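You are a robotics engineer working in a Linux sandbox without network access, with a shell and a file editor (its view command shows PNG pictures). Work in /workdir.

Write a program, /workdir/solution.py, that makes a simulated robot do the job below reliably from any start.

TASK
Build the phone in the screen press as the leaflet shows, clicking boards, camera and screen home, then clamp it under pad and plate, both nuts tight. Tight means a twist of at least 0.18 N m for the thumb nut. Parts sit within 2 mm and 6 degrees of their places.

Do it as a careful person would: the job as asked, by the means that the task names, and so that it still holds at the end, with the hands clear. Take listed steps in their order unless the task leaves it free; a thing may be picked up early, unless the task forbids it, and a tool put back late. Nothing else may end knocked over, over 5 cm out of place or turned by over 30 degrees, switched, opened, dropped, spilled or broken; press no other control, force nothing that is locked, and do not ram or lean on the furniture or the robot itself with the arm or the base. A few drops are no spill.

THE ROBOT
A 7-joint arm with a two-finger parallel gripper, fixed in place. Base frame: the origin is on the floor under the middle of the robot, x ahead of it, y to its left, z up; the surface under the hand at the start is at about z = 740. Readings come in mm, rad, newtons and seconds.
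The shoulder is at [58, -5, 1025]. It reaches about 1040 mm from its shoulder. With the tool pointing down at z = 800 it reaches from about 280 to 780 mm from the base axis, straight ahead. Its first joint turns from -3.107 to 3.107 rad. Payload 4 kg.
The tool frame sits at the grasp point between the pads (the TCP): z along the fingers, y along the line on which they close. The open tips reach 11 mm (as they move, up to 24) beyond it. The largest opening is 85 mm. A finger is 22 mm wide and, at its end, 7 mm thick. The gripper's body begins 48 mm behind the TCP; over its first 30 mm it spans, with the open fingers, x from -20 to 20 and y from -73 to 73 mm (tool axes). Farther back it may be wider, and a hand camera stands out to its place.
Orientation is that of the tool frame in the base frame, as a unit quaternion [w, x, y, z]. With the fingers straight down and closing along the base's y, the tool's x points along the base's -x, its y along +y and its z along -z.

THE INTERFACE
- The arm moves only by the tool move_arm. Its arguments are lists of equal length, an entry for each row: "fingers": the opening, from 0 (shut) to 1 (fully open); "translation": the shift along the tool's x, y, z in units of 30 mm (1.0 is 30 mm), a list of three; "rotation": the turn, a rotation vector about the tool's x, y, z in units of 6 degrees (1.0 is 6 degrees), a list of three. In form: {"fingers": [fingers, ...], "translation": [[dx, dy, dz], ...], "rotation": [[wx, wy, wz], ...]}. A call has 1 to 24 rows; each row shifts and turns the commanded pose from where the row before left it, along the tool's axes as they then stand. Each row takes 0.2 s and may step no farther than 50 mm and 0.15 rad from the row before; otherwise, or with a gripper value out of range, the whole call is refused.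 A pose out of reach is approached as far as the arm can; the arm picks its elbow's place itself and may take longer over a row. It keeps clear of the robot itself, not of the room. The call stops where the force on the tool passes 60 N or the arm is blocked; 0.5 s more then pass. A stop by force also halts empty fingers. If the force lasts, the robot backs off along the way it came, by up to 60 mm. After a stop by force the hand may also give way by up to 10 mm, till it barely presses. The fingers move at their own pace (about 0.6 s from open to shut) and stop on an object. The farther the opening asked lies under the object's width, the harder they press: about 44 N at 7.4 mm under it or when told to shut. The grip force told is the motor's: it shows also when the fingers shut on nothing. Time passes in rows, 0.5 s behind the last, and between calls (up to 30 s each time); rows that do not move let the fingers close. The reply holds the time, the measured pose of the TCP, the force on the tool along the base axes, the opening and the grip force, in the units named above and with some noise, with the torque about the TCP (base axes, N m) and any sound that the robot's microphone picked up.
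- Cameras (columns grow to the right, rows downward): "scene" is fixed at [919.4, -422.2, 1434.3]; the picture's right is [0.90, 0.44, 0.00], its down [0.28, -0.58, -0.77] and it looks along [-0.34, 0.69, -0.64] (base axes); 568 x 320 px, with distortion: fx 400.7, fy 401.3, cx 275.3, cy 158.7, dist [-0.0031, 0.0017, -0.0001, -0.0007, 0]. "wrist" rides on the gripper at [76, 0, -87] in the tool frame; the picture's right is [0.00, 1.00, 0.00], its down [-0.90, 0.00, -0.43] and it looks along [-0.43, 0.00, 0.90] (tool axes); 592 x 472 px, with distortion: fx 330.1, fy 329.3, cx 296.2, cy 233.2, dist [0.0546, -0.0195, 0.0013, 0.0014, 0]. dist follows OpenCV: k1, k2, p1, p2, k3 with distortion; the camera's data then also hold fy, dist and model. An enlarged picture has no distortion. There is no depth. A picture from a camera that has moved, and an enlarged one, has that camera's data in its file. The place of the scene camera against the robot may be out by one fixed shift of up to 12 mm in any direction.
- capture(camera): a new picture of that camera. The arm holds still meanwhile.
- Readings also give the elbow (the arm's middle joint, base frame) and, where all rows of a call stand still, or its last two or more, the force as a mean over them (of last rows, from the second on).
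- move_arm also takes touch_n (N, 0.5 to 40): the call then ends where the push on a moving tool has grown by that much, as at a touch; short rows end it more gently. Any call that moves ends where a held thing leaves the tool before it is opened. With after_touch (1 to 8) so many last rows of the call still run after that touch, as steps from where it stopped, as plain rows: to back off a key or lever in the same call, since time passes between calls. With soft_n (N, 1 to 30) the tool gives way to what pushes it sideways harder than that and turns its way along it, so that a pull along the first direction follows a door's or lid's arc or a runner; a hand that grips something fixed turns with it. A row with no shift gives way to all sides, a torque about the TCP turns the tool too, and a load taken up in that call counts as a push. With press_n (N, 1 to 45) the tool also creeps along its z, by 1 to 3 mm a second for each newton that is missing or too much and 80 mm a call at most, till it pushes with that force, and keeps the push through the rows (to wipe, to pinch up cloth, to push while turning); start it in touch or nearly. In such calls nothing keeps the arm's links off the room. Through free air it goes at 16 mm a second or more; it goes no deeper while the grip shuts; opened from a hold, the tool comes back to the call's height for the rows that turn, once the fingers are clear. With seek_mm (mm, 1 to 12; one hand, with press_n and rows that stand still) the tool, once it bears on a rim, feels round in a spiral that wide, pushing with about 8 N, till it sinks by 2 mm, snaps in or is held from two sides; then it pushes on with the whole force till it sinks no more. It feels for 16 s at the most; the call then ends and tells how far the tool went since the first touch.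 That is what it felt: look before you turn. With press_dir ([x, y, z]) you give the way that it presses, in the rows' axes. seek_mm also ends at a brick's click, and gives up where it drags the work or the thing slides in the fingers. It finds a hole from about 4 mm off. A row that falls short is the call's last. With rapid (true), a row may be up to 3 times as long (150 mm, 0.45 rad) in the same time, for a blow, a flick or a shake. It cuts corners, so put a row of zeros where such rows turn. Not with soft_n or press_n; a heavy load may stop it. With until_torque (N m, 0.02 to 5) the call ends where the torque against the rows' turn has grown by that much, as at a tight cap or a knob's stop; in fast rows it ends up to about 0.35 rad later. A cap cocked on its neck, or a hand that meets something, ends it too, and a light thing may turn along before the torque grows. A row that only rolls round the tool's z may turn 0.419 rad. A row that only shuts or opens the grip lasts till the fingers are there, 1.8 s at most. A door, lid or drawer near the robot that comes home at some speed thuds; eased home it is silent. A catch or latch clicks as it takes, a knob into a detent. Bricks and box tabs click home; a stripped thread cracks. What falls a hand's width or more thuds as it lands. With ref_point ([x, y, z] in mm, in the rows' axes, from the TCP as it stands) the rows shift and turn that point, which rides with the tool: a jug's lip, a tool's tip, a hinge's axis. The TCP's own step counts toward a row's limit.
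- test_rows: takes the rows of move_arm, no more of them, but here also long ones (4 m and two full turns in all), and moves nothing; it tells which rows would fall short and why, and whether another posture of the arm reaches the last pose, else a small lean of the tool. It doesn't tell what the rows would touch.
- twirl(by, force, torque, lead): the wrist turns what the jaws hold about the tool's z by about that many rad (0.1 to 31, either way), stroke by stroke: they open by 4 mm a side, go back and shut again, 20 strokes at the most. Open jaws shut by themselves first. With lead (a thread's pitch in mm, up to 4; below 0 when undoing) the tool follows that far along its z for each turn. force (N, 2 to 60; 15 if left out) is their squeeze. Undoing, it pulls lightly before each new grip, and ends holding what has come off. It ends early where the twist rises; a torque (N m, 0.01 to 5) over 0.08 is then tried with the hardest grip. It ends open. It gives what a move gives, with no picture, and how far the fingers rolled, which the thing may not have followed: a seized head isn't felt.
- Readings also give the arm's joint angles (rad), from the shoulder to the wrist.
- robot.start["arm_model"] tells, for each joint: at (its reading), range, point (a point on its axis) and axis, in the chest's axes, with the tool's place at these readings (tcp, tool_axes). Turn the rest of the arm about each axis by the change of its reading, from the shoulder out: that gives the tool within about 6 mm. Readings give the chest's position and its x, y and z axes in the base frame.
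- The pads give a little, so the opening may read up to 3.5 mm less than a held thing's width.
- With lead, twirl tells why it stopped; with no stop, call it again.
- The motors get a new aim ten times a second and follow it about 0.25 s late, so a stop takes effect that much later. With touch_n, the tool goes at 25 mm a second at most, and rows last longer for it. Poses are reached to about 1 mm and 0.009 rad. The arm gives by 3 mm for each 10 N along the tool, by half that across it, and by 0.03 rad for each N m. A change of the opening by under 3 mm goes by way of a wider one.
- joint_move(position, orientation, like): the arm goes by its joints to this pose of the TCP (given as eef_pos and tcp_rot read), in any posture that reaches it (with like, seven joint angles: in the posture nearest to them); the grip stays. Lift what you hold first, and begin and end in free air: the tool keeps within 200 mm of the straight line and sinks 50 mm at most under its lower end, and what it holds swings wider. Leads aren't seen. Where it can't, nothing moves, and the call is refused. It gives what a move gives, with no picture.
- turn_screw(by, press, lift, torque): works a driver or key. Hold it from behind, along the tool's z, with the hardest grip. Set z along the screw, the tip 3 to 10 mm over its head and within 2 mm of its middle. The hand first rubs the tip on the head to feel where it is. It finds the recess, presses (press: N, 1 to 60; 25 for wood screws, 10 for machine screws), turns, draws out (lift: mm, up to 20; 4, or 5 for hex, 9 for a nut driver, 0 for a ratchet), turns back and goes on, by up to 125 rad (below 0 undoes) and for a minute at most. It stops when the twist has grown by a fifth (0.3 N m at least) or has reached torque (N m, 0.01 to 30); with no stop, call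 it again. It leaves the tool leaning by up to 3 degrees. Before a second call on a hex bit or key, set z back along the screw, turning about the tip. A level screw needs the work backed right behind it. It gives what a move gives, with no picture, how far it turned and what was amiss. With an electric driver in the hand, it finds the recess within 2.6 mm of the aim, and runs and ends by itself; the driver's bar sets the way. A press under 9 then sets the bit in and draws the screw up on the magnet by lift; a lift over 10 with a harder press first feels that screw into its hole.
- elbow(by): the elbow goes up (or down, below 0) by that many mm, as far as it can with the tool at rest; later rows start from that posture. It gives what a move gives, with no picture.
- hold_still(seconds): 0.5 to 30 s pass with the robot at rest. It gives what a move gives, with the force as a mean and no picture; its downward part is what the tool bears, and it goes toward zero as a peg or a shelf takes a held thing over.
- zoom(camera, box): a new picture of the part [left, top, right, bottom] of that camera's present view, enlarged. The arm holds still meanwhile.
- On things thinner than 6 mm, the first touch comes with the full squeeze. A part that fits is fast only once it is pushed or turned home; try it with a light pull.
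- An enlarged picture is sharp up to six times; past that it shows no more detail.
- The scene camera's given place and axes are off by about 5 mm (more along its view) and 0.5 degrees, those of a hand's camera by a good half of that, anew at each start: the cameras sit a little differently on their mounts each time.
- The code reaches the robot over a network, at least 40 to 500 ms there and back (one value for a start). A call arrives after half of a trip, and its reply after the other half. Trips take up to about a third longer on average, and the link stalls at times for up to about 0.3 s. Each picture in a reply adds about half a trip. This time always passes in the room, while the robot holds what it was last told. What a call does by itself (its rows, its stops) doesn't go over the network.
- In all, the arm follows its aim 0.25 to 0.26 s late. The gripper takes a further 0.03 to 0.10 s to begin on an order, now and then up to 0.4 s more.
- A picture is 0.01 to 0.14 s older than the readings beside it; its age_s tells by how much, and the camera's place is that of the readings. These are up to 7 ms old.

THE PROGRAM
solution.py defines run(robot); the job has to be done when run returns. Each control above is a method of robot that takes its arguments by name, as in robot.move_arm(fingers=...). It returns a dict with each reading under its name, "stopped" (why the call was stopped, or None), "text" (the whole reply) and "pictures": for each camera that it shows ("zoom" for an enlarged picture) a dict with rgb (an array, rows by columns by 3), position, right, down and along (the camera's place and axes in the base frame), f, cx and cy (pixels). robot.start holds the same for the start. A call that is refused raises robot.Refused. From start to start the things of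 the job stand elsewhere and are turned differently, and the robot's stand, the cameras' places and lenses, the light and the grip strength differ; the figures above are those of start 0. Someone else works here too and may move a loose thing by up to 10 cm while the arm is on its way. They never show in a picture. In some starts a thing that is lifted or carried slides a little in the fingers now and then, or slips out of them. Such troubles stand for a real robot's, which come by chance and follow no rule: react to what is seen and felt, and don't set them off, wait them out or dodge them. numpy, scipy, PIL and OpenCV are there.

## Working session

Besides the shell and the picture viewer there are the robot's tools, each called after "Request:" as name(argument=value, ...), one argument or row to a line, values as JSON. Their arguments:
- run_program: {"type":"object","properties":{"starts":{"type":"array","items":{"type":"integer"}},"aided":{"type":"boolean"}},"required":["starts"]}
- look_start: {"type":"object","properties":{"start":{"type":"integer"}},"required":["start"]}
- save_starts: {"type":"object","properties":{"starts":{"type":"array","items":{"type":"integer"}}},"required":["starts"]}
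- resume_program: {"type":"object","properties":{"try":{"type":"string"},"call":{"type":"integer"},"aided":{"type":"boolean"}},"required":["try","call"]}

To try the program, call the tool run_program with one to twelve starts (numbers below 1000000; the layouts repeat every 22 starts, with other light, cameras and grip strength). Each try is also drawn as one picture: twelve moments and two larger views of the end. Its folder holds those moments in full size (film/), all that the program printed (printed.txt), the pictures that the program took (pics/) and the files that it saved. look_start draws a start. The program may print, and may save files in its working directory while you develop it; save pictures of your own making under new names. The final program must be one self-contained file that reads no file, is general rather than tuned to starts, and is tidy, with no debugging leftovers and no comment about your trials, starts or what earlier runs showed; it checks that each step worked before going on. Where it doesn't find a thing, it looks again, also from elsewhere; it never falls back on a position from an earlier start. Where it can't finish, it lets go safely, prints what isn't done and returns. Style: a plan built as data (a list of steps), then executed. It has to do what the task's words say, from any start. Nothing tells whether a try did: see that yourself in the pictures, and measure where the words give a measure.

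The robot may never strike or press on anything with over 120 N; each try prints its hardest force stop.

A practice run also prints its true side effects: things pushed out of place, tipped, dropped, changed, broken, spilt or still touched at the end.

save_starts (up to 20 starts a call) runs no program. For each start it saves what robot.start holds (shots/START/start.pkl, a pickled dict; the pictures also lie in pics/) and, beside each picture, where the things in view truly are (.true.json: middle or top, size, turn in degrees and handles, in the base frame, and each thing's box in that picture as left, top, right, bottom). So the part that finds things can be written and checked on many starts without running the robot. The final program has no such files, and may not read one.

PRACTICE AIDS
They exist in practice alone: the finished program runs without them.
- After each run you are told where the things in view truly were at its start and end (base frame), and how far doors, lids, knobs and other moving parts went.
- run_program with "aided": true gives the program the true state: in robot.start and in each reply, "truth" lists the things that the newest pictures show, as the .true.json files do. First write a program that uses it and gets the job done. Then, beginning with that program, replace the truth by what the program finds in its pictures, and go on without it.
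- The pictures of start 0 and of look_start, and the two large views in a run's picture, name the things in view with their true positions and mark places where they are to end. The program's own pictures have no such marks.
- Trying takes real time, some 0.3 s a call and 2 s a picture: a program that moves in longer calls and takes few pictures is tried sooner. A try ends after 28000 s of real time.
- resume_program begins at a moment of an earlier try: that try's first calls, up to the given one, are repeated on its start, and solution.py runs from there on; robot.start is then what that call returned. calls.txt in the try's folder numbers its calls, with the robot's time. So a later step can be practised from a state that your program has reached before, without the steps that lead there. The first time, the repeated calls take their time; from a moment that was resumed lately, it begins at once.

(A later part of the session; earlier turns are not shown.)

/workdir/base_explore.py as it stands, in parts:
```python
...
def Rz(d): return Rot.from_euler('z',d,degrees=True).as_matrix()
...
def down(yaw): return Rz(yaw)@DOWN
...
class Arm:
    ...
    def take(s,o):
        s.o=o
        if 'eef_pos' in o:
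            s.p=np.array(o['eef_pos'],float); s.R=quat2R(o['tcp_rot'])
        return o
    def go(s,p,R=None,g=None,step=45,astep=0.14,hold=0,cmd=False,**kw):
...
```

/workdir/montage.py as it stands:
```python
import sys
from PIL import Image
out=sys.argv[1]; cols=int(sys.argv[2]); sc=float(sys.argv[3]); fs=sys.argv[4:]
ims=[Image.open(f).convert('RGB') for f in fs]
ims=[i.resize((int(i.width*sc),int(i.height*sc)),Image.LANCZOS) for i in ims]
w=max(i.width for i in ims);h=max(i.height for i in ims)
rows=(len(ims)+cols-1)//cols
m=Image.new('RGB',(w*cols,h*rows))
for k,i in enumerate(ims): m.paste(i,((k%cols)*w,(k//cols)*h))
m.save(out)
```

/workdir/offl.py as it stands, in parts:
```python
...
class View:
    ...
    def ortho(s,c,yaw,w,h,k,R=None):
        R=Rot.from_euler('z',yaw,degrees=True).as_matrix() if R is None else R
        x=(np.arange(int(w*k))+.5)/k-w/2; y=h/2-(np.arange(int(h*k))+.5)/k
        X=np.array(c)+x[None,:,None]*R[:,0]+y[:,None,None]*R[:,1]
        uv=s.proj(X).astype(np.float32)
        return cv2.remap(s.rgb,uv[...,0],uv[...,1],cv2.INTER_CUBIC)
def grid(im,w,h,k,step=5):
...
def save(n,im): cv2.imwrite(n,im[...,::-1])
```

View /workdir/v/b.png

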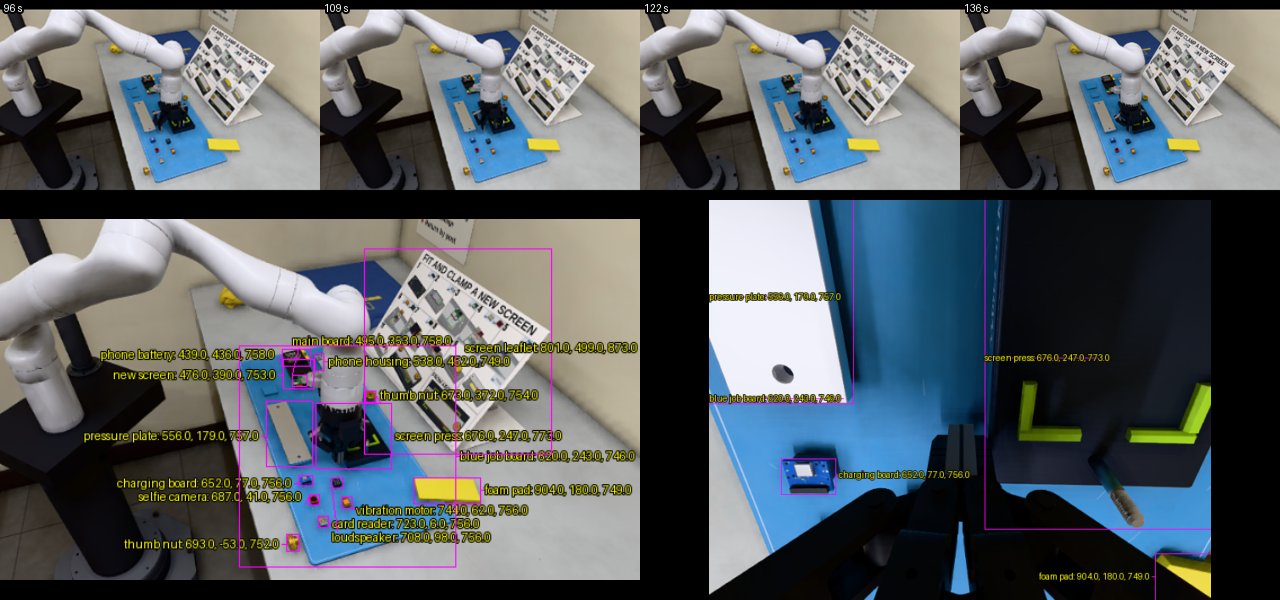

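View /workdir/v/a.png

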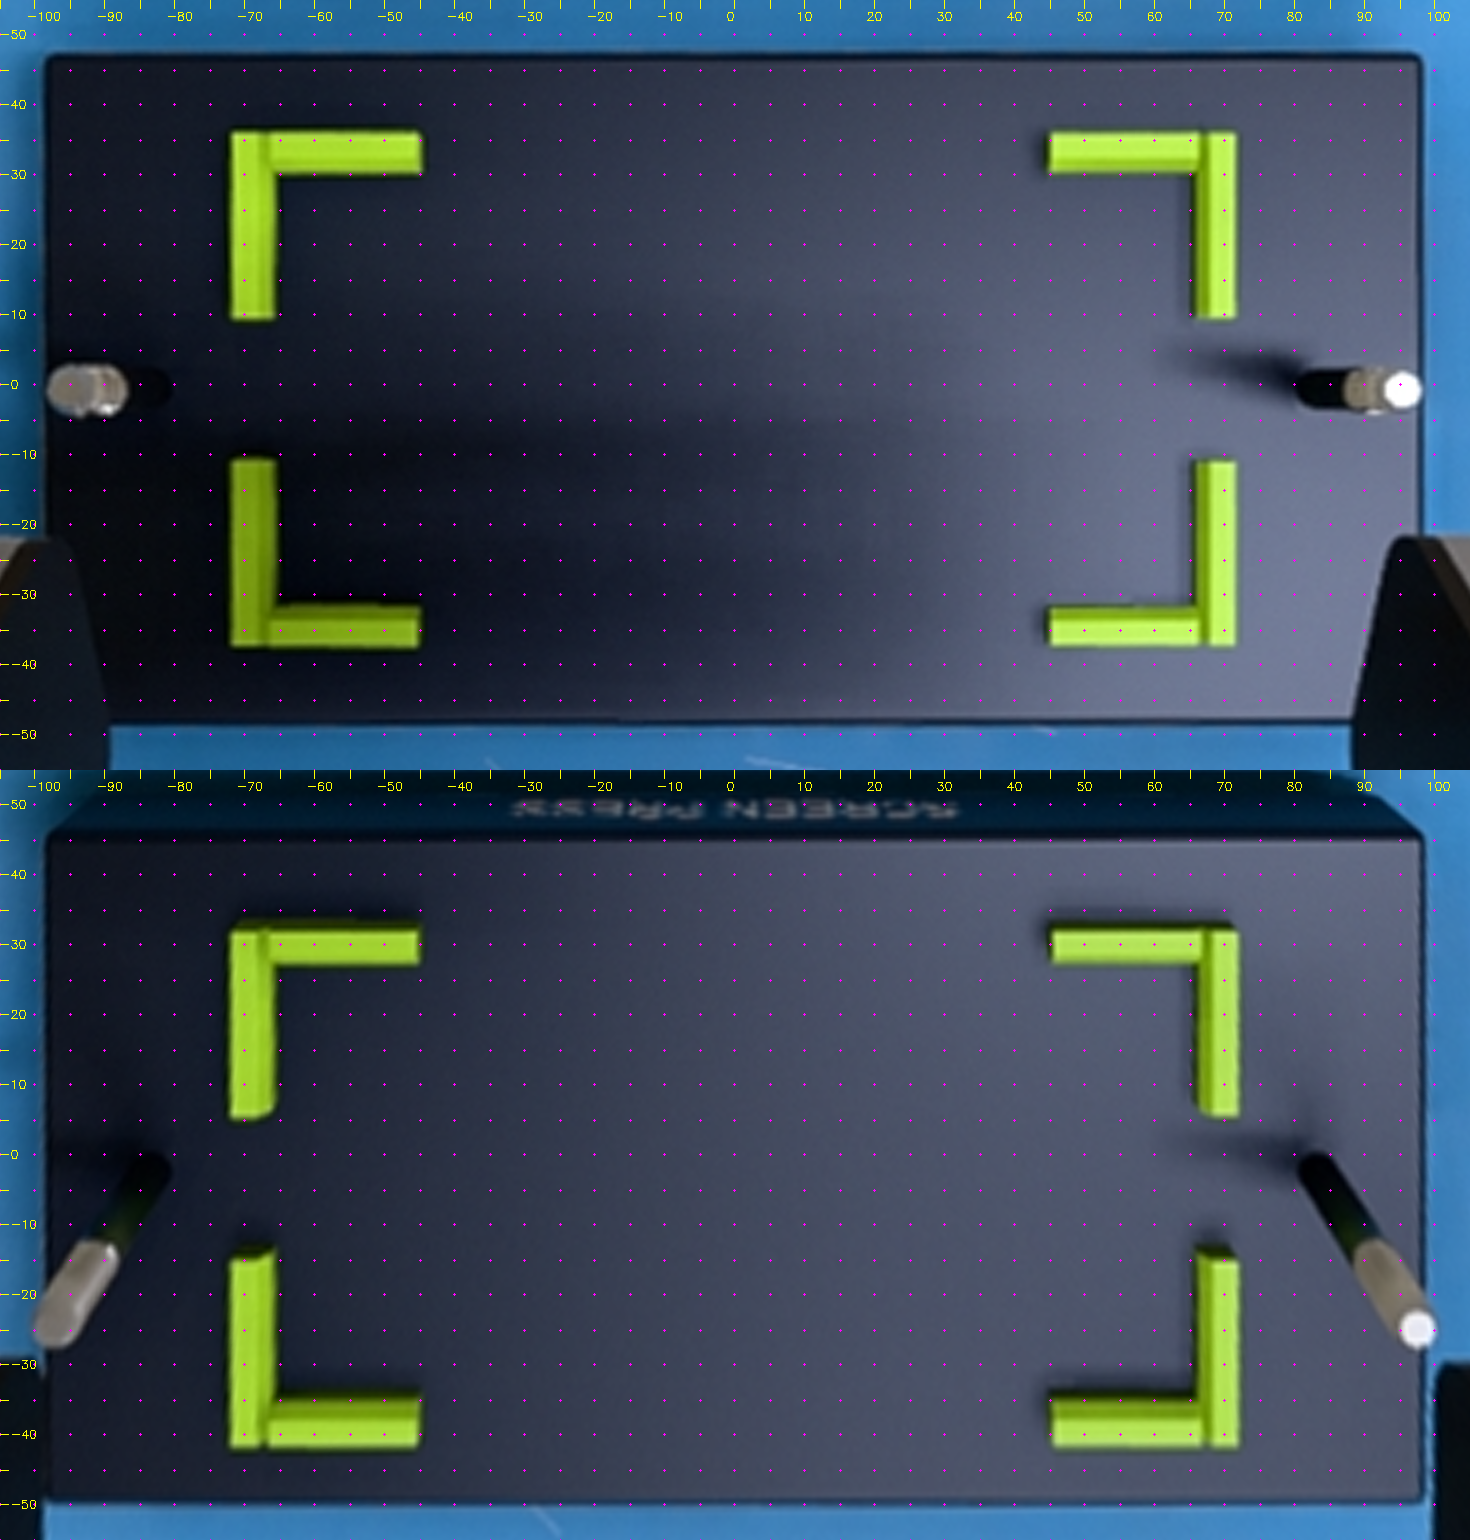

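```bash
cd /workdir; cat base_explore.py > solution.py; cat >> solution.py <<'EOF'
def run(robot):
    a=Arm(robot); log=[]
    def cap():
        o=robot.capture(camera='wrist'); o['tool']=(a.p,a.R); o['gap']=a.o['finger_gap']; o.pop('truth',None); log.append(o); return o
    B=lambda X,Y,z: np.array([619,244,0])+Rz(-45)@np.array([X,Y,z])
    a.go(B(150,35,900),down(-225))
    for g in (1,.85,.7,.55,.4,.25,.12,0):
        a.go(B(150,35,790),down(-225),g=g,hold=3)
        if g in (1,.7,.4,.12,0): cap()
        o=a.go(B(150,35,745),touch_n=4,step=2,cmd=True)
        z=a.p[2]; f=o['contact_force']
        o=a.take(robot.hold_still(seconds=1))
        print('TOUCH',g,o['finger_gap'],z,a.p[2],f,o['mean force'],o['wrist_torque'])
        if g in (1,0):
            robot.zoom(camera='scene',box=[270,150,400,240])
            for k in range(4):
                o=a.take(robot.move_arm(fingers=[g]*4,translation=[[0,0,1/30]]+[[0,0,0]]*3,rotation=[[0,0,0]]*4))
                print('  PUSH',a.p,o.get('mean force'),o['finger_gap'])
    a.go(B(150,35,850),down(-225))
    Q=[]
    for k in range(30):
        o=a.take(robot.move_arm(fingers=[0],translation=[[0.3/30,0.1/30,0]],rotation=[[0,0,0]])); Q.append(list(o['joint angles'])+list(a.p))
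    Q=np.array(Q); np.set_printoptions(precision=1)
    print('Q',(Q-Q[0])*([1000]*7+[1]*3))
    pickle.dump(log,open('log.pkl','wb'))
EOF
cat > o2.py <<'EOF'
from offl import *
L=pickle.load(open('runs/005_start0/log.pkl','rb')); x=np.load('corr0.npy')
V=[View(list(o['pictures'].values())[0],x) for o in L]
a=[grid(V[i].ortho([494,354,760.8],127,46,46,14),46,46,14) for i in (29,26)]+[grid(V[i].ortho([650.7,77.6,756],-45,30,30,644/30+1e-6),30,30,644/30) for i in (38,)]
b=[grid(V[i].ortho([438,437,760.7],47,70,70,9.2001),70,70,9.2) for i in (24,30)]+[grid(V[i].ortho([650.7,77.6,756],-45,30,30,644/30+1e-6),30,30,644/30) for i in (47,)]
save('v/a.png',np.vstack([np.hstack(a),np.hstack(b)]))
EOF
python3 o2.py
```

```text
(no output)
```

Request:
run_program(
  starts=[0],
  aided=true,
)

```text
start 0: the program ran to its end; ended at 126 s after 72 calls; force stops 0; side effects: none; picture: runs/007_start0/film.png
truly, at the start (base frame, mm): phone housing middle [537.0, 453.0, 749.0], turned -45.0 degrees; card reader middle [721.0, 7.0, 756.0], turned -45.0 degrees; loudspeaker middle [707.0, 99.0, 756.0], turned -45.0 degrees; vibration motor middle [742.0, 64.0, 756.0], turned -45.0 degrees; phone battery middle [438.0, 437.0, 758.0], turned 47.0 degrees; foam pad middle [902.0, 181.0, 749.0], turned 26.0 degrees; pressure plate middle [555.0, 180.0, 757.0], turned -45.0 degrees; main board middle [494.0, 354.0, 758.0], turned 127.0 degrees; charging board middle [651.0, 78.0, 756.0], turned -45.0 degrees; selfie camera middle [686.0, 42.0, 756.0], turned -45.0 degrees; new screen middle [475.0, 390.0, 753.0], turned -45.0 degrees; thumb nut middle [693.0, -53.0, 752.0], turned 141.0 degrees; thumb nut middle [672.0, 373.0, 754.0], turned -174.0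 degrees; blue job board middle [619.0, 244.0, 746.0], turned -45.0 degrees; screen press middle [647.0, 272.0, 773.0], turned -45.0 degrees
truly, at the end (base frame, mm): phone housing middle [537.0, 453.0, 749.0], turned -45.0 degrees; card reader middle [721.0, 7.0, 756.0], turned -45.0 degrees; loudspeaker middle [707.0, 99.0, 756.0], turned -45.0 degrees; vibration motor middle [742.0, 64.0, 756.0], turned -45.0 degrees; phone battery middle [438.0, 437.0, 758.0], turned 47.0 degrees; foam pad middle [902.0, 181.0, 749.0], turned 26.0 degrees; pressure plate middle [555.0, 180.0, 757.0], turned -45.0 degrees; main board middle [494.0, 354.0, 758.0], turned 127.0 degrees; charging board middle [651.0, 78.0, 756.0], turned -45.0 degrees; selfie camera middle [686.0, 42.0, 756.0], turned -45.0 degrees; new screen middle [475.0, 390.0, 753.0], turned -45.0 degrees; thumb nut middle [693.0, -53.0, 752.0], turned 141.0 degrees; thumb nut middle [672.0, 373.0, 754.0], turned -174.0 degrees; screen press middle [647.0, 272.0, 773.0], turned -45.0 degrees; blue job board middle [619.0, 244.0, 746.0], turned -45.0 degrees; screen leaflet middle [801.0, 499.0, 873.0], turned -42.0 degrees
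asked; the commanded pose now lies on the row's line, as far along as the tool got 79.0 q [ 0.24  1.28  0.03  0.51 -0.03  1.36 -1.  ] F [-0.4, 0.1, 2.4] gap 0.0 []
TOUCH 0 0.0 769.9 769.9 [-0.4, 0.1, 2.4] [0.07, -0.04, 0.15] [0.02, -0.04, 0.0]
  PUSH [749.6 162.3 769.9] [-0.56, -0.14, 1.93] 0.0
  PUSH [749.6 162.3 769.9] [-1.26, -0.16, 3.4] 0.0
  PUSH [749.6 162.3 769.9] [-1.93, -0.46, 5.36] 0.0
  PUSH [749.5 162.3 769.8] [-2.24, -0.51, 6.47] 0.0
go [749.81 162.68 850.  ] err [-0.21 -1.28 -5.1 ] [ 0.12 -0.3  -0.28] None 89.9 q [ 0.23  1.2   0.03  0.43 -0.03  1.5  -1.01] F [0.1, -0.2, 0.1] gap 0.0 []
Q [[  0.    0.    0.    0.    0.    0.    0.    0.    0.    0. ]
 [  0.    0.    0.    0.    0.    0.    0.    0.    0.   -0.1]
 [ -2.    2.    0.   -3.    0.    2.    2.    0.5  -1.1   0.1]
 [ -2.    2.    0.   -3.    0.    2.    2.    0.5  -1.    0. ]
 [ -2.    2.    0.   -3.    0.    2.    2.    0.5  -1.    0. ]
 [ -2.    7.    0.  -14.   -2.    9.    0.    1.1  -0.5  -0.4]
 [ -2.    6.    0.  -14.   -2.    9.    0.    1.2  -0.6   0.3]
 [ -4.    7.    0.  -17.   -2.   10.    2.    1.5  -1.6   0.4]
 [ -4.    7.    0.  -17.   -2.   10.    2.    1.5  -1.5   0.3]
 [ -4.    7.    0.  -17.   -2.   10.    2.    1.5  -1.5   0.3]
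 [ -5.    9.    0.  -19.   -2.   12.    4.    1.9  -2.5   0.2]
 [ -4.    9.    0.  -19.   -2.   12.    4.    1.9  -2.4   0.3]
 [ -4.    9.    0.  -19.   -2.   12.    4.    1.9  -2.4   0.3]
 [ -4.    9.    0.  -19.   -2.   12.    4.    1.9  -2.4   0.3]
 [ -5.   11.    0.  -23.   -2.   14.    5.    2.5  -3.3   0.4]
 [ -5.   11.    0.  -23.   -2.   14.    5.    2.5  -3.2   0.5]
 [ -5.   11.    0.  -23.   -2.   14.    5.    2.5  -3.2   0.5]
 [ -7.   11.    0.  -26.   -2.   16.    5.    3.   -4.2   0.3]
 [ -7.   11.    0.  -26.   -2.   16.    5.    3.   -4.1   0.4]
 [ -9.   12.    0.  -30.   -2.   17.    7.    3.5  -5.2   0.5]
 [ -9.   12.    0.  -30.   -2.   17.    7.    3.5  -5.1   0.5]
 [ -9.   12.    0.  -30.   -2.   17.    7.    3.5  -5.1   0.5]
 [ -9.   12.    0.  -30.   -2.   17.    7.    3.5  -5.1   0.5]
 [-11.   14.    0.  -33.   -2.   19.    9.    3.8  -6.    0.4]
 [-11.   14.    0.  -31.   -2.   19.    9.    3.8  -5.9   0.4]
 [-11.   14.    0.  -31.   -2.   19.    9.    3.8  -5.9   0.4]
 [-11.   14.    0.  -31.   -2.   19.    9.    3.8  -5.9   0.4]
 [-12.   16.    0.  -35.   -2.   21.   11.    4.3  -7.    0.4]
 [-11.   16.    0.  -35.   -2.   21.   11.    4.3  -6.8   0.5]
 [-12.   18.    0.  -38.   -2.   21.   11.    4.9  -7.8   0.1]]
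```

```bash
cd /workdir; grep -v "^go" runs/007_start0/printed.txt | cut -c1-150 | head -18
```

```text
TOUCH 1 85.6 756.7 756.8 [-0.2, -0.2, 1.5] [-0.31, -0.09, 0.11] [0.0, 0.0, 0.0]
  PUSH [749.3 163.  756.7] [0.06, -0.12, 1.76] 85.6
  PUSH [749.3 163.  756.7] [-0.15, 0.04, 3.57] 85.6
  PUSH [749.3 163.  756.7] [-0.81, -0.15, 5.09] 85.6
  PUSH [749.4 163.  756.6] [-1.4, -0.46, 6.03] 85.6
TOUCH 0.85 72.4 761.6 761.6 [0.0, 0.1, 0.7] [-0.07, 0.06, 0.54] [-0.02, 0.02, 0.01]
TOUCH 0.7 59.3 765.0 765.1 [-0.4, 0.6, 1.7] [0.41, 0.0, 0.36] [0.01, -0.01, -0.02]
TOUCH 0.55 47.3 767.3 767.3 [-1.2, 0.3, 0.7] [0.07, 0.08, 0.34] [0.0, 0.02, -0.01]
TOUCH 0.4 34.5 769.2 769.2 [-0.4, -0.7, 1.2] [-0.19, -0.13, 0.2] [0.03, 0.0, 0.01]
TOUCH 0.25 21.3 770.1 770.1 [-0.3, -0.4, 1.4] [-0.17, -0.38, 0.4] [0.03, -0.02, -0.02]
TOUCH 0.12 10.5 770.3 770.3 [-0.8, -0.4, 0.9] [-0.22, -0.06, 0.15] [0.01, 0.0, -0.03]
TOUCH 0 0.0 769.9 769.9 [-0.4, 0.1, 2.4] [0.07, -0.04, 0.15] [0.02, -0.04, 0.0]
  PUSH [749.6 162.3 769.9] [-0.56, -0.14, 1.93] 0.0
  PUSH [749.6 162.3 769.9] [-1.26, -0.16, 3.4] 0.0
  PUSH [749.6 162.3 769.9] [-1.93, -0.46, 5.36] 0.0
  PUSH [749.5 162.3 769.8] [-2.24, -0.51, 6.47] 0.0
Q [[  0.    0.    0.    0.    0.    0.    0.    0.    0.    0. ]
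 [  0.    0.    0.    0.    0.    0.    0.    0.    0.   -0.1]
```

View /workdir/v/a.png

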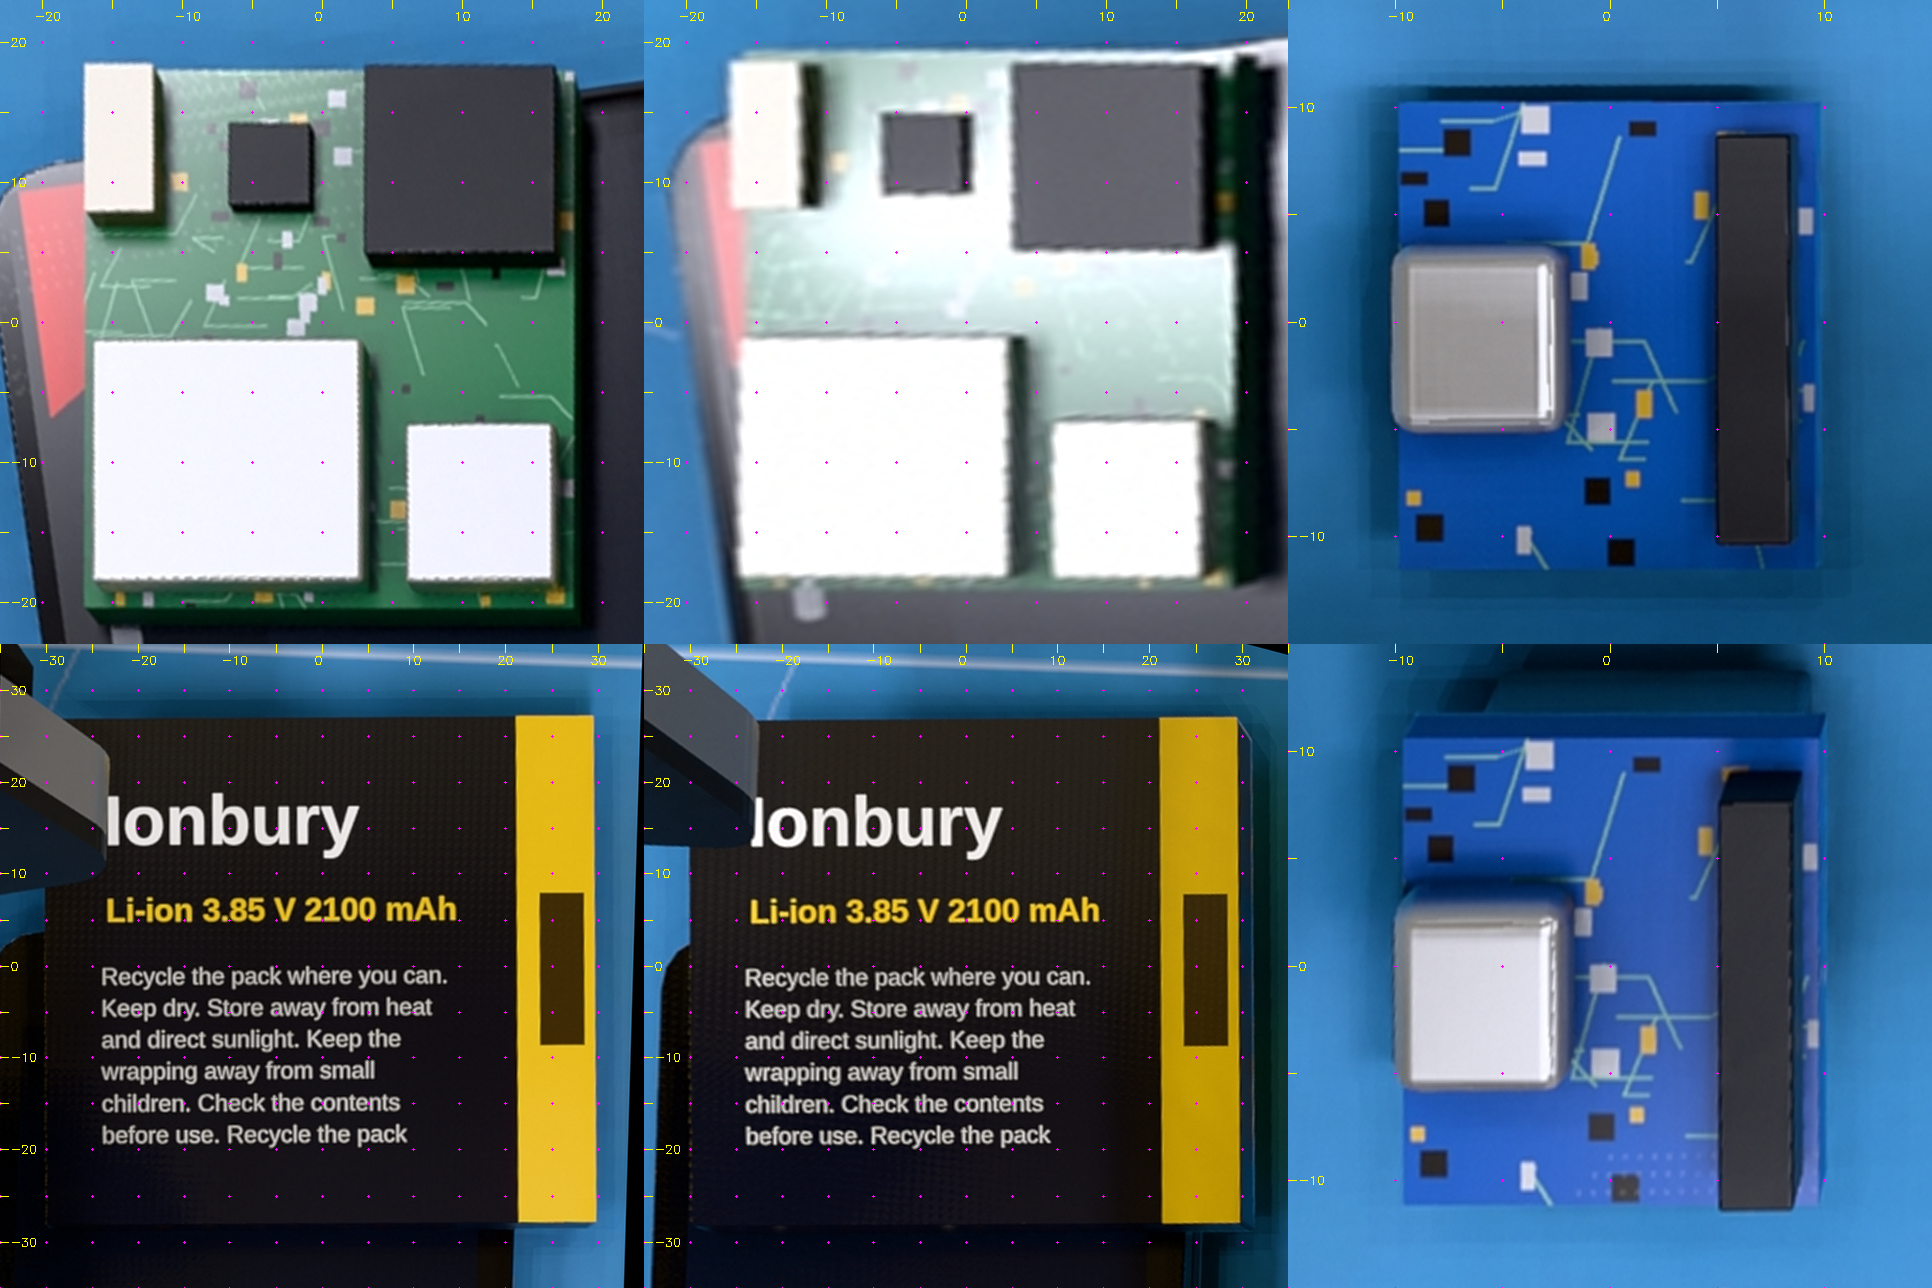

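```bash
cd /workdir; cat > o2.py <<'EOF'
from offl import *
L=pickle.load(open('runs/005_start0/log.pkl','rb')); x=np.load('corr0.npy')
V=[View(list(o['pictures'].values())[0],x) for o in L]
k=16
def c(i,p,z): return grid(V[i].ortho(p+[z],-45,24,24,k),24,24,k,step=2)
P=[[721.4,6.9],[707.2,98.8],[742.5,63.5],[686,42.2]]
r1=np.hstack([c(i,p,758) for i,p in zip((35,36,37,39),P)]); r2=np.hstack([c(i,p,758) for i,p in zip((44,45,46,48),P)])
s=np.hstack([grid(V[i].ortho([474.4,390.1,755.6],-45,140,70,768/140+1e-6),140,70,768/140) for i in (28,32)])
p=grid(V[55].ortho([555.2,180.2,761],-45,200,56,7.68),200,56,7.68)
save('v/a.png',np.vstack([r1,r2,s,p]))
L=pickle.load(open('runs/007_start0/log.pkl','rb'))
ims=[]
for o in L:
    im=o['pictures']['wrist']['rgb'][220:]; ims.append((255*(im/255.)**.6).astype(np.uint8)); print(o['gap'])
ims.append(ims[0]*0)
save('v/b.png',np.vstack([np.hstack(ims[:3]),np.hstack(ims[3:])]))
EOF
python3 o2.py
```

```text
85.6
59.3
34.5
10.5
0.0
```

View /workdir/v/a.png

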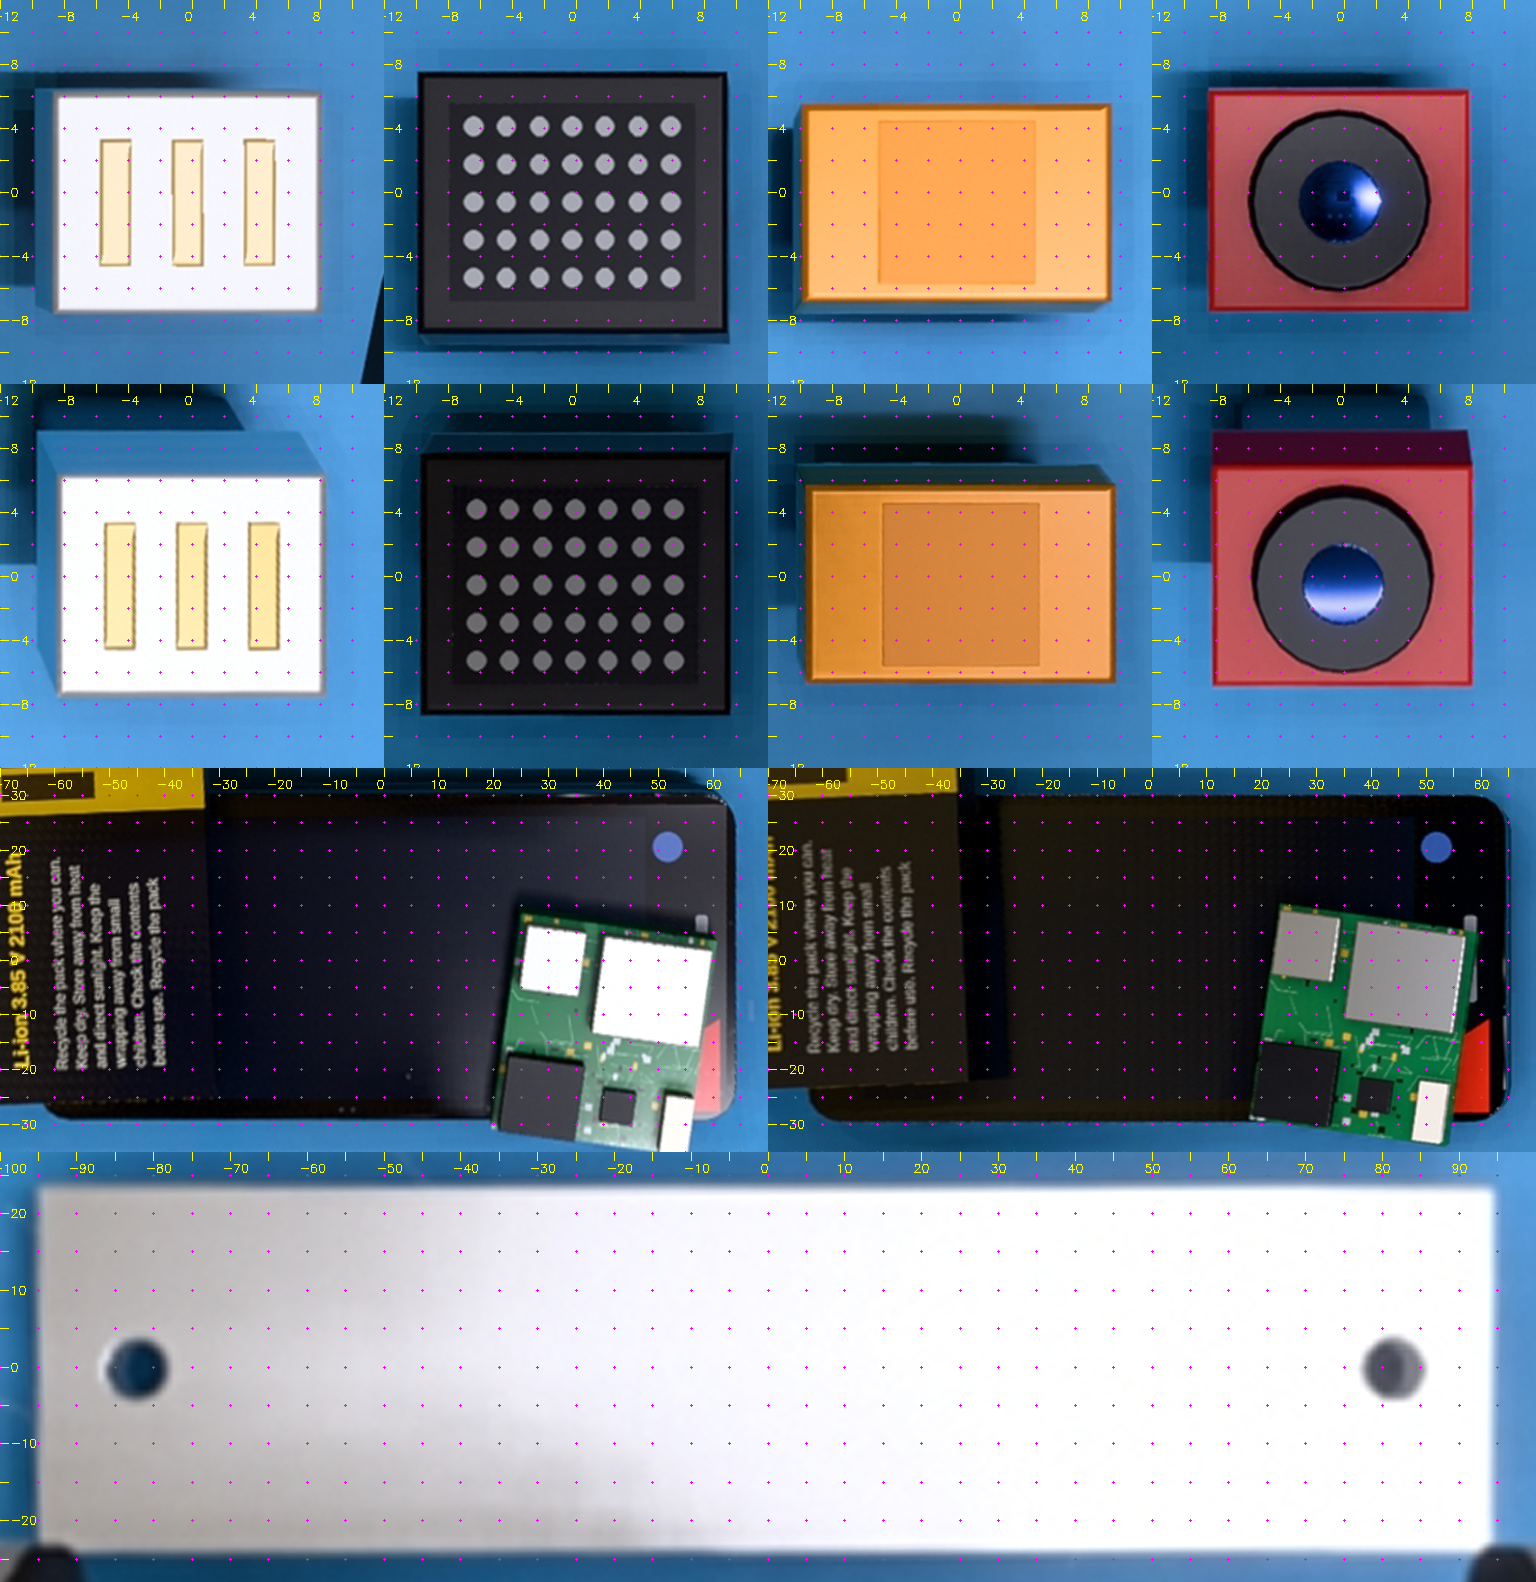

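View /workdir/v/b.png

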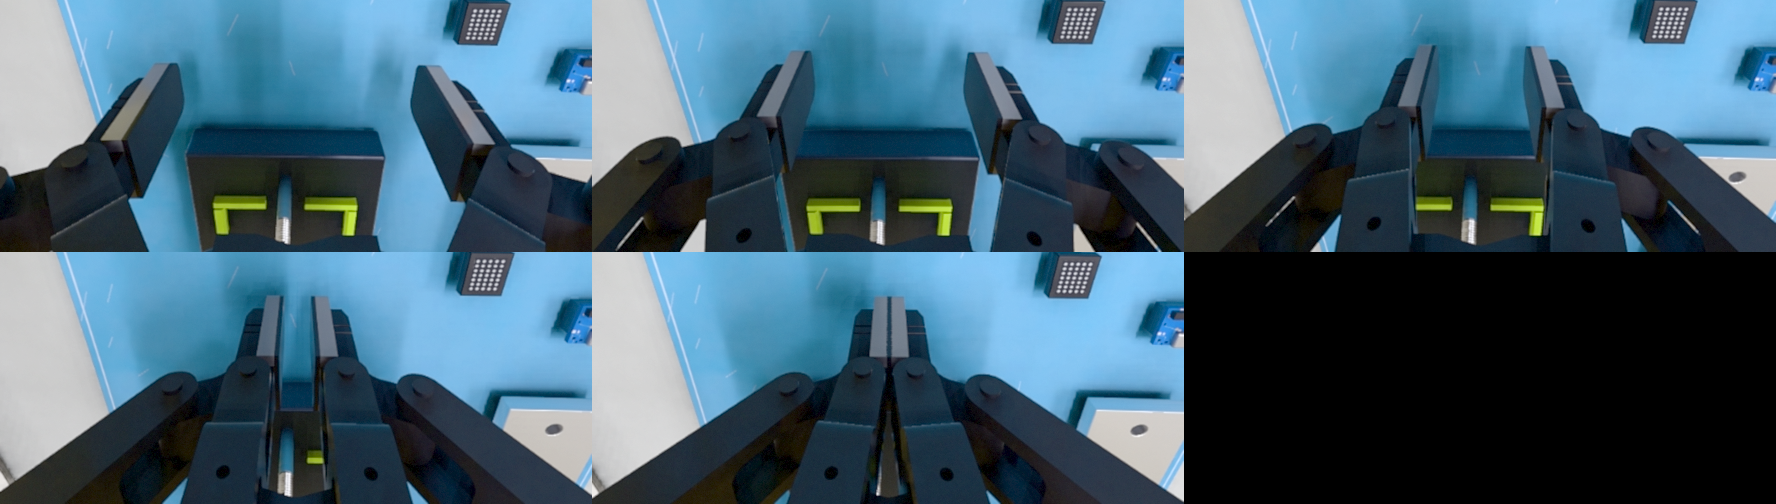

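```bash
cd /workdir
cat base_explore.py > solution.py; cat >> solution.py <<'EOF'
def run(robot):
    a=Arm(robot); log=[]
    P=robot.start['pictures']['scene']
    def z():
        q=a.p+[0,0,100]-P['position']; u=P['cx']+P['f']*(q@P['right'])/(q@P['along']); v=P['cy']+P['f']*(q@P['down'])/(q@P['along'])
        o=robot.zoom(camera='scene',box=[int(u-140),int(v-80),int(u+140),int(v+80)]); o['tool']=(a.p,a.R); o.pop('truth',None); log.append(o)
    for yaw,g in ((-77,1),(-167,1),(-257,.3),(-167,.3)):
        a.go([600,20,900],down(yaw),g=g,hold=3); z()
    pickle.dump(log,open('log.pkl','wb'))
EOF
```

```text
(no output)
```

Request:
run_program(
  starts=[5],
  aided=true,
)

```text
start 5: the program ran to its end; ended at 14 s after 8 calls; force stops 0; side effects: none; picture: runs/008_start5/film.png
truly, at the start (base frame, mm): phone housing middle [254.0, 563.0, 746.0], turned 40.0 degrees; card reader middle [651.0, 149.0, 756.0], turned -45.0 degrees; loudspeaker middle [636.0, 240.0, 756.0], turned -45.0 degrees; vibration motor middle [672.0, 205.0, 756.0], turned -45.0 degrees; phone battery middle [425.0, 549.0, 758.0], turned -61.0 degrees; foam pad middle [813.0, 204.0, 749.0], turned -141.0 degrees; pressure plate middle [484.0, 322.0, 757.0], turned -45.0 degrees; main board middle [685.0, 309.0, 749.0], turned -53.0 degrees; charging board middle [580.0, 219.0, 756.0], turned -45.0 degrees; selfie camera middle [615.0, 184.0, 756.0], turned -45.0 degrees; new screen middle [404.0, 532.0, 753.0], turned -45.0 degrees; thumb nut middle [853.0, 345.0, 748.0], turned -103.0 degrees; thumb nut middle [717.0, 346.0, 754.0], turned 46.0 degrees; blue job board middle [548.0, 385.0, 746.0], turned -45.0 degrees; screen press middle [576.0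, 414.0, 773.0], turned -45.0 degrees; screen leaflet middle [711.0, 635.0, 873.0], turned -43.0 degrees
truly, at the end (base frame, mm): phone housing middle [254.0, 563.0, 746.0], turned 40.0 degrees; card reader middle [651.0, 149.0, 756.0], turned -45.0 degrees; loudspeaker middle [636.0, 240.0, 756.0], turned -45.0 degrees; vibration motor middle [672.0, 205.0, 756.0], turned -45.0 degrees; phone battery middle [425.0, 549.0, 758.0], turned -61.0 degrees; foam pad middle [813.0, 204.0, 749.0], turned -141.0 degrees; pressure plate middle [484.0, 322.0, 757.0], turned -45.0 degrees; main board middle [685.0, 309.0, 749.0], turned -53.0 degrees; charging board middle [580.0, 219.0, 756.0], turned -45.0 degrees; selfie camera middle [615.0, 184.0, 756.0], turned -45.0 degrees; new screen middle [404.0, 532.0, 753.0], turned -45.0 degrees; thumb nut middle [853.0, 345.0, 748.0], turned -103.0 degrees; blue job board middle [548.0, 385.0, 746.0], turned -45.0 degrees; screen press middle [576.0, 414.0, 773.0], turned -45.0 degrees
go [600.  20. 900.] err [-1.4 -0.2 -1.3] [0.   0.   0.07] None 3.2 q [ 0.13  0.67  0.17  1.39 -0.12  1.09  1.86] F [0.5, -0.8, -0.4] gap 85.2 []
go [600.  20. 900.] err [0.2 0.9 1.8] [ 0.01 -0.11 -0.14] None 6.8 q [ 0.36  0.71  0.59  1.4  -0.41  1.15  0.5 ] F [-0.3, 0.4, 0.2] gap 85.2 []
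go [600.  20. 900.] err [ 0.7 -0.4  0. ] [ 0.07  0.09 -0.09] None 10.5 q [ 0.52  0.82  0.94  1.4  -0.67  1.26 -0.88] F [-0.5, -0.5, 0.8] gap 25.7 []
go [600.  20. 900.] err [ 0.4 -0.5  0.4] [0.21 0.14 0.1 ] None 14.2 q [ 0.35  0.71  0.57  1.39 -0.4   1.15  0.5 ] F [-0.2, 0.6, 0.1] gap 25.7 []
```

```bash
cd /workdir; cat > o3.py <<'EOF'
from offl import *
L=pickle.load(open('runs/008_start5/log.pkl','rb'))
out=[]
for k,o in enumerate(L):
    v=View(o['pictures']['zoom']); p,R=o['tool']
    if k%2==0: A=np.array([R[:,0],-R[:,2],R[:,1]]).T
    else: A=np.array([R[:,1],-R[:,2],R[:,0]]).T
    im=v.ortho(p+[0,0,100],0,300,280,1.6,A); im=(255*(im/255.)**.6).astype(np.uint8)
    out.append(grid(im,300,280,1.6,step=20))
save('v/a.png',np.hstack(out))
EOF
python3 o3.py
```

```text
(no output)
```

View /workdir/v/a.png

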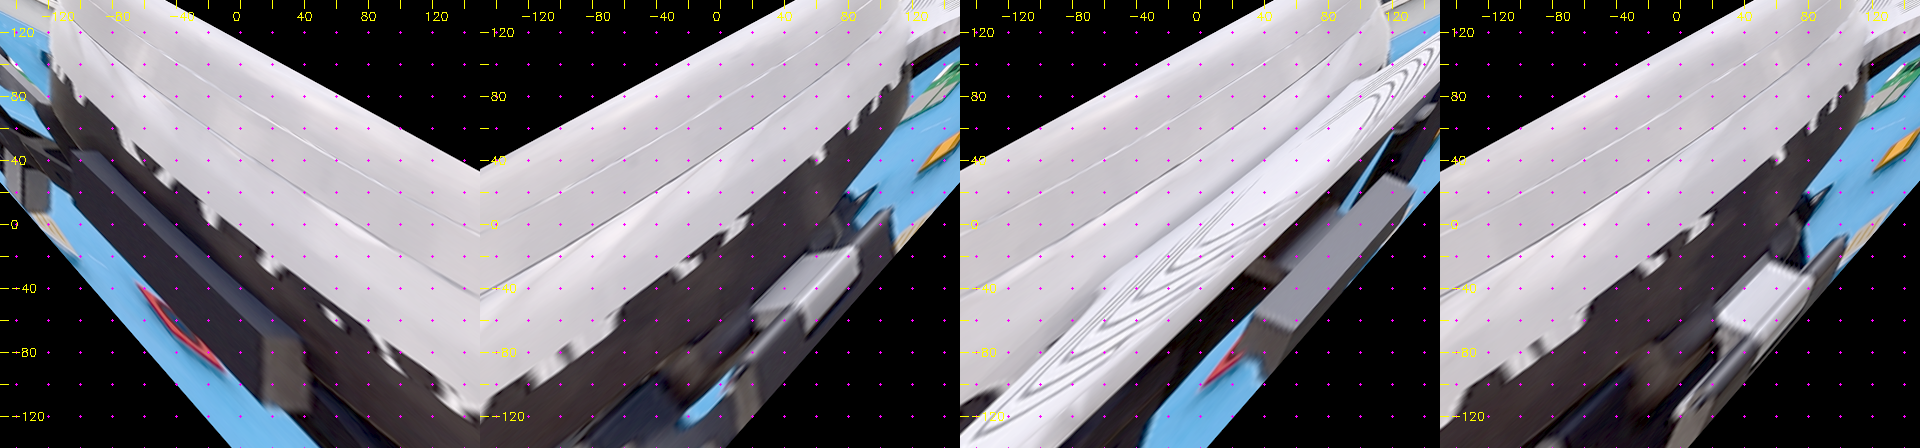

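```bash
cd /workdir; cat > o3.py <<'EOF'
from offl import *
L=pickle.load(open('runs/008_start5/log.pkl','rb'))
out=[]
for k,o in enumerate(L):
    v=View(o['pictures']['zoom']); p,R=o['tool']
    A=np.array([[1,0,0],[0,0,1],[0,-1,0.]]).T
    im=v.ortho(p+[0,0,100],0,300,280,1.6,A); im=(255*(im/255.)**.6).astype(np.uint8)
    out.append(grid(im,300,280,1.6,step=20)); print(R[:,0])
save('v/a.png',np.hstack(out))
EOF
python3 o3.py
```

```text
[-0.226  0.974  0.   ]
[0.975 0.223 0.002]
[ 0.223 -0.975 -0.002]
[ 0.974  0.227 -0.002]
```

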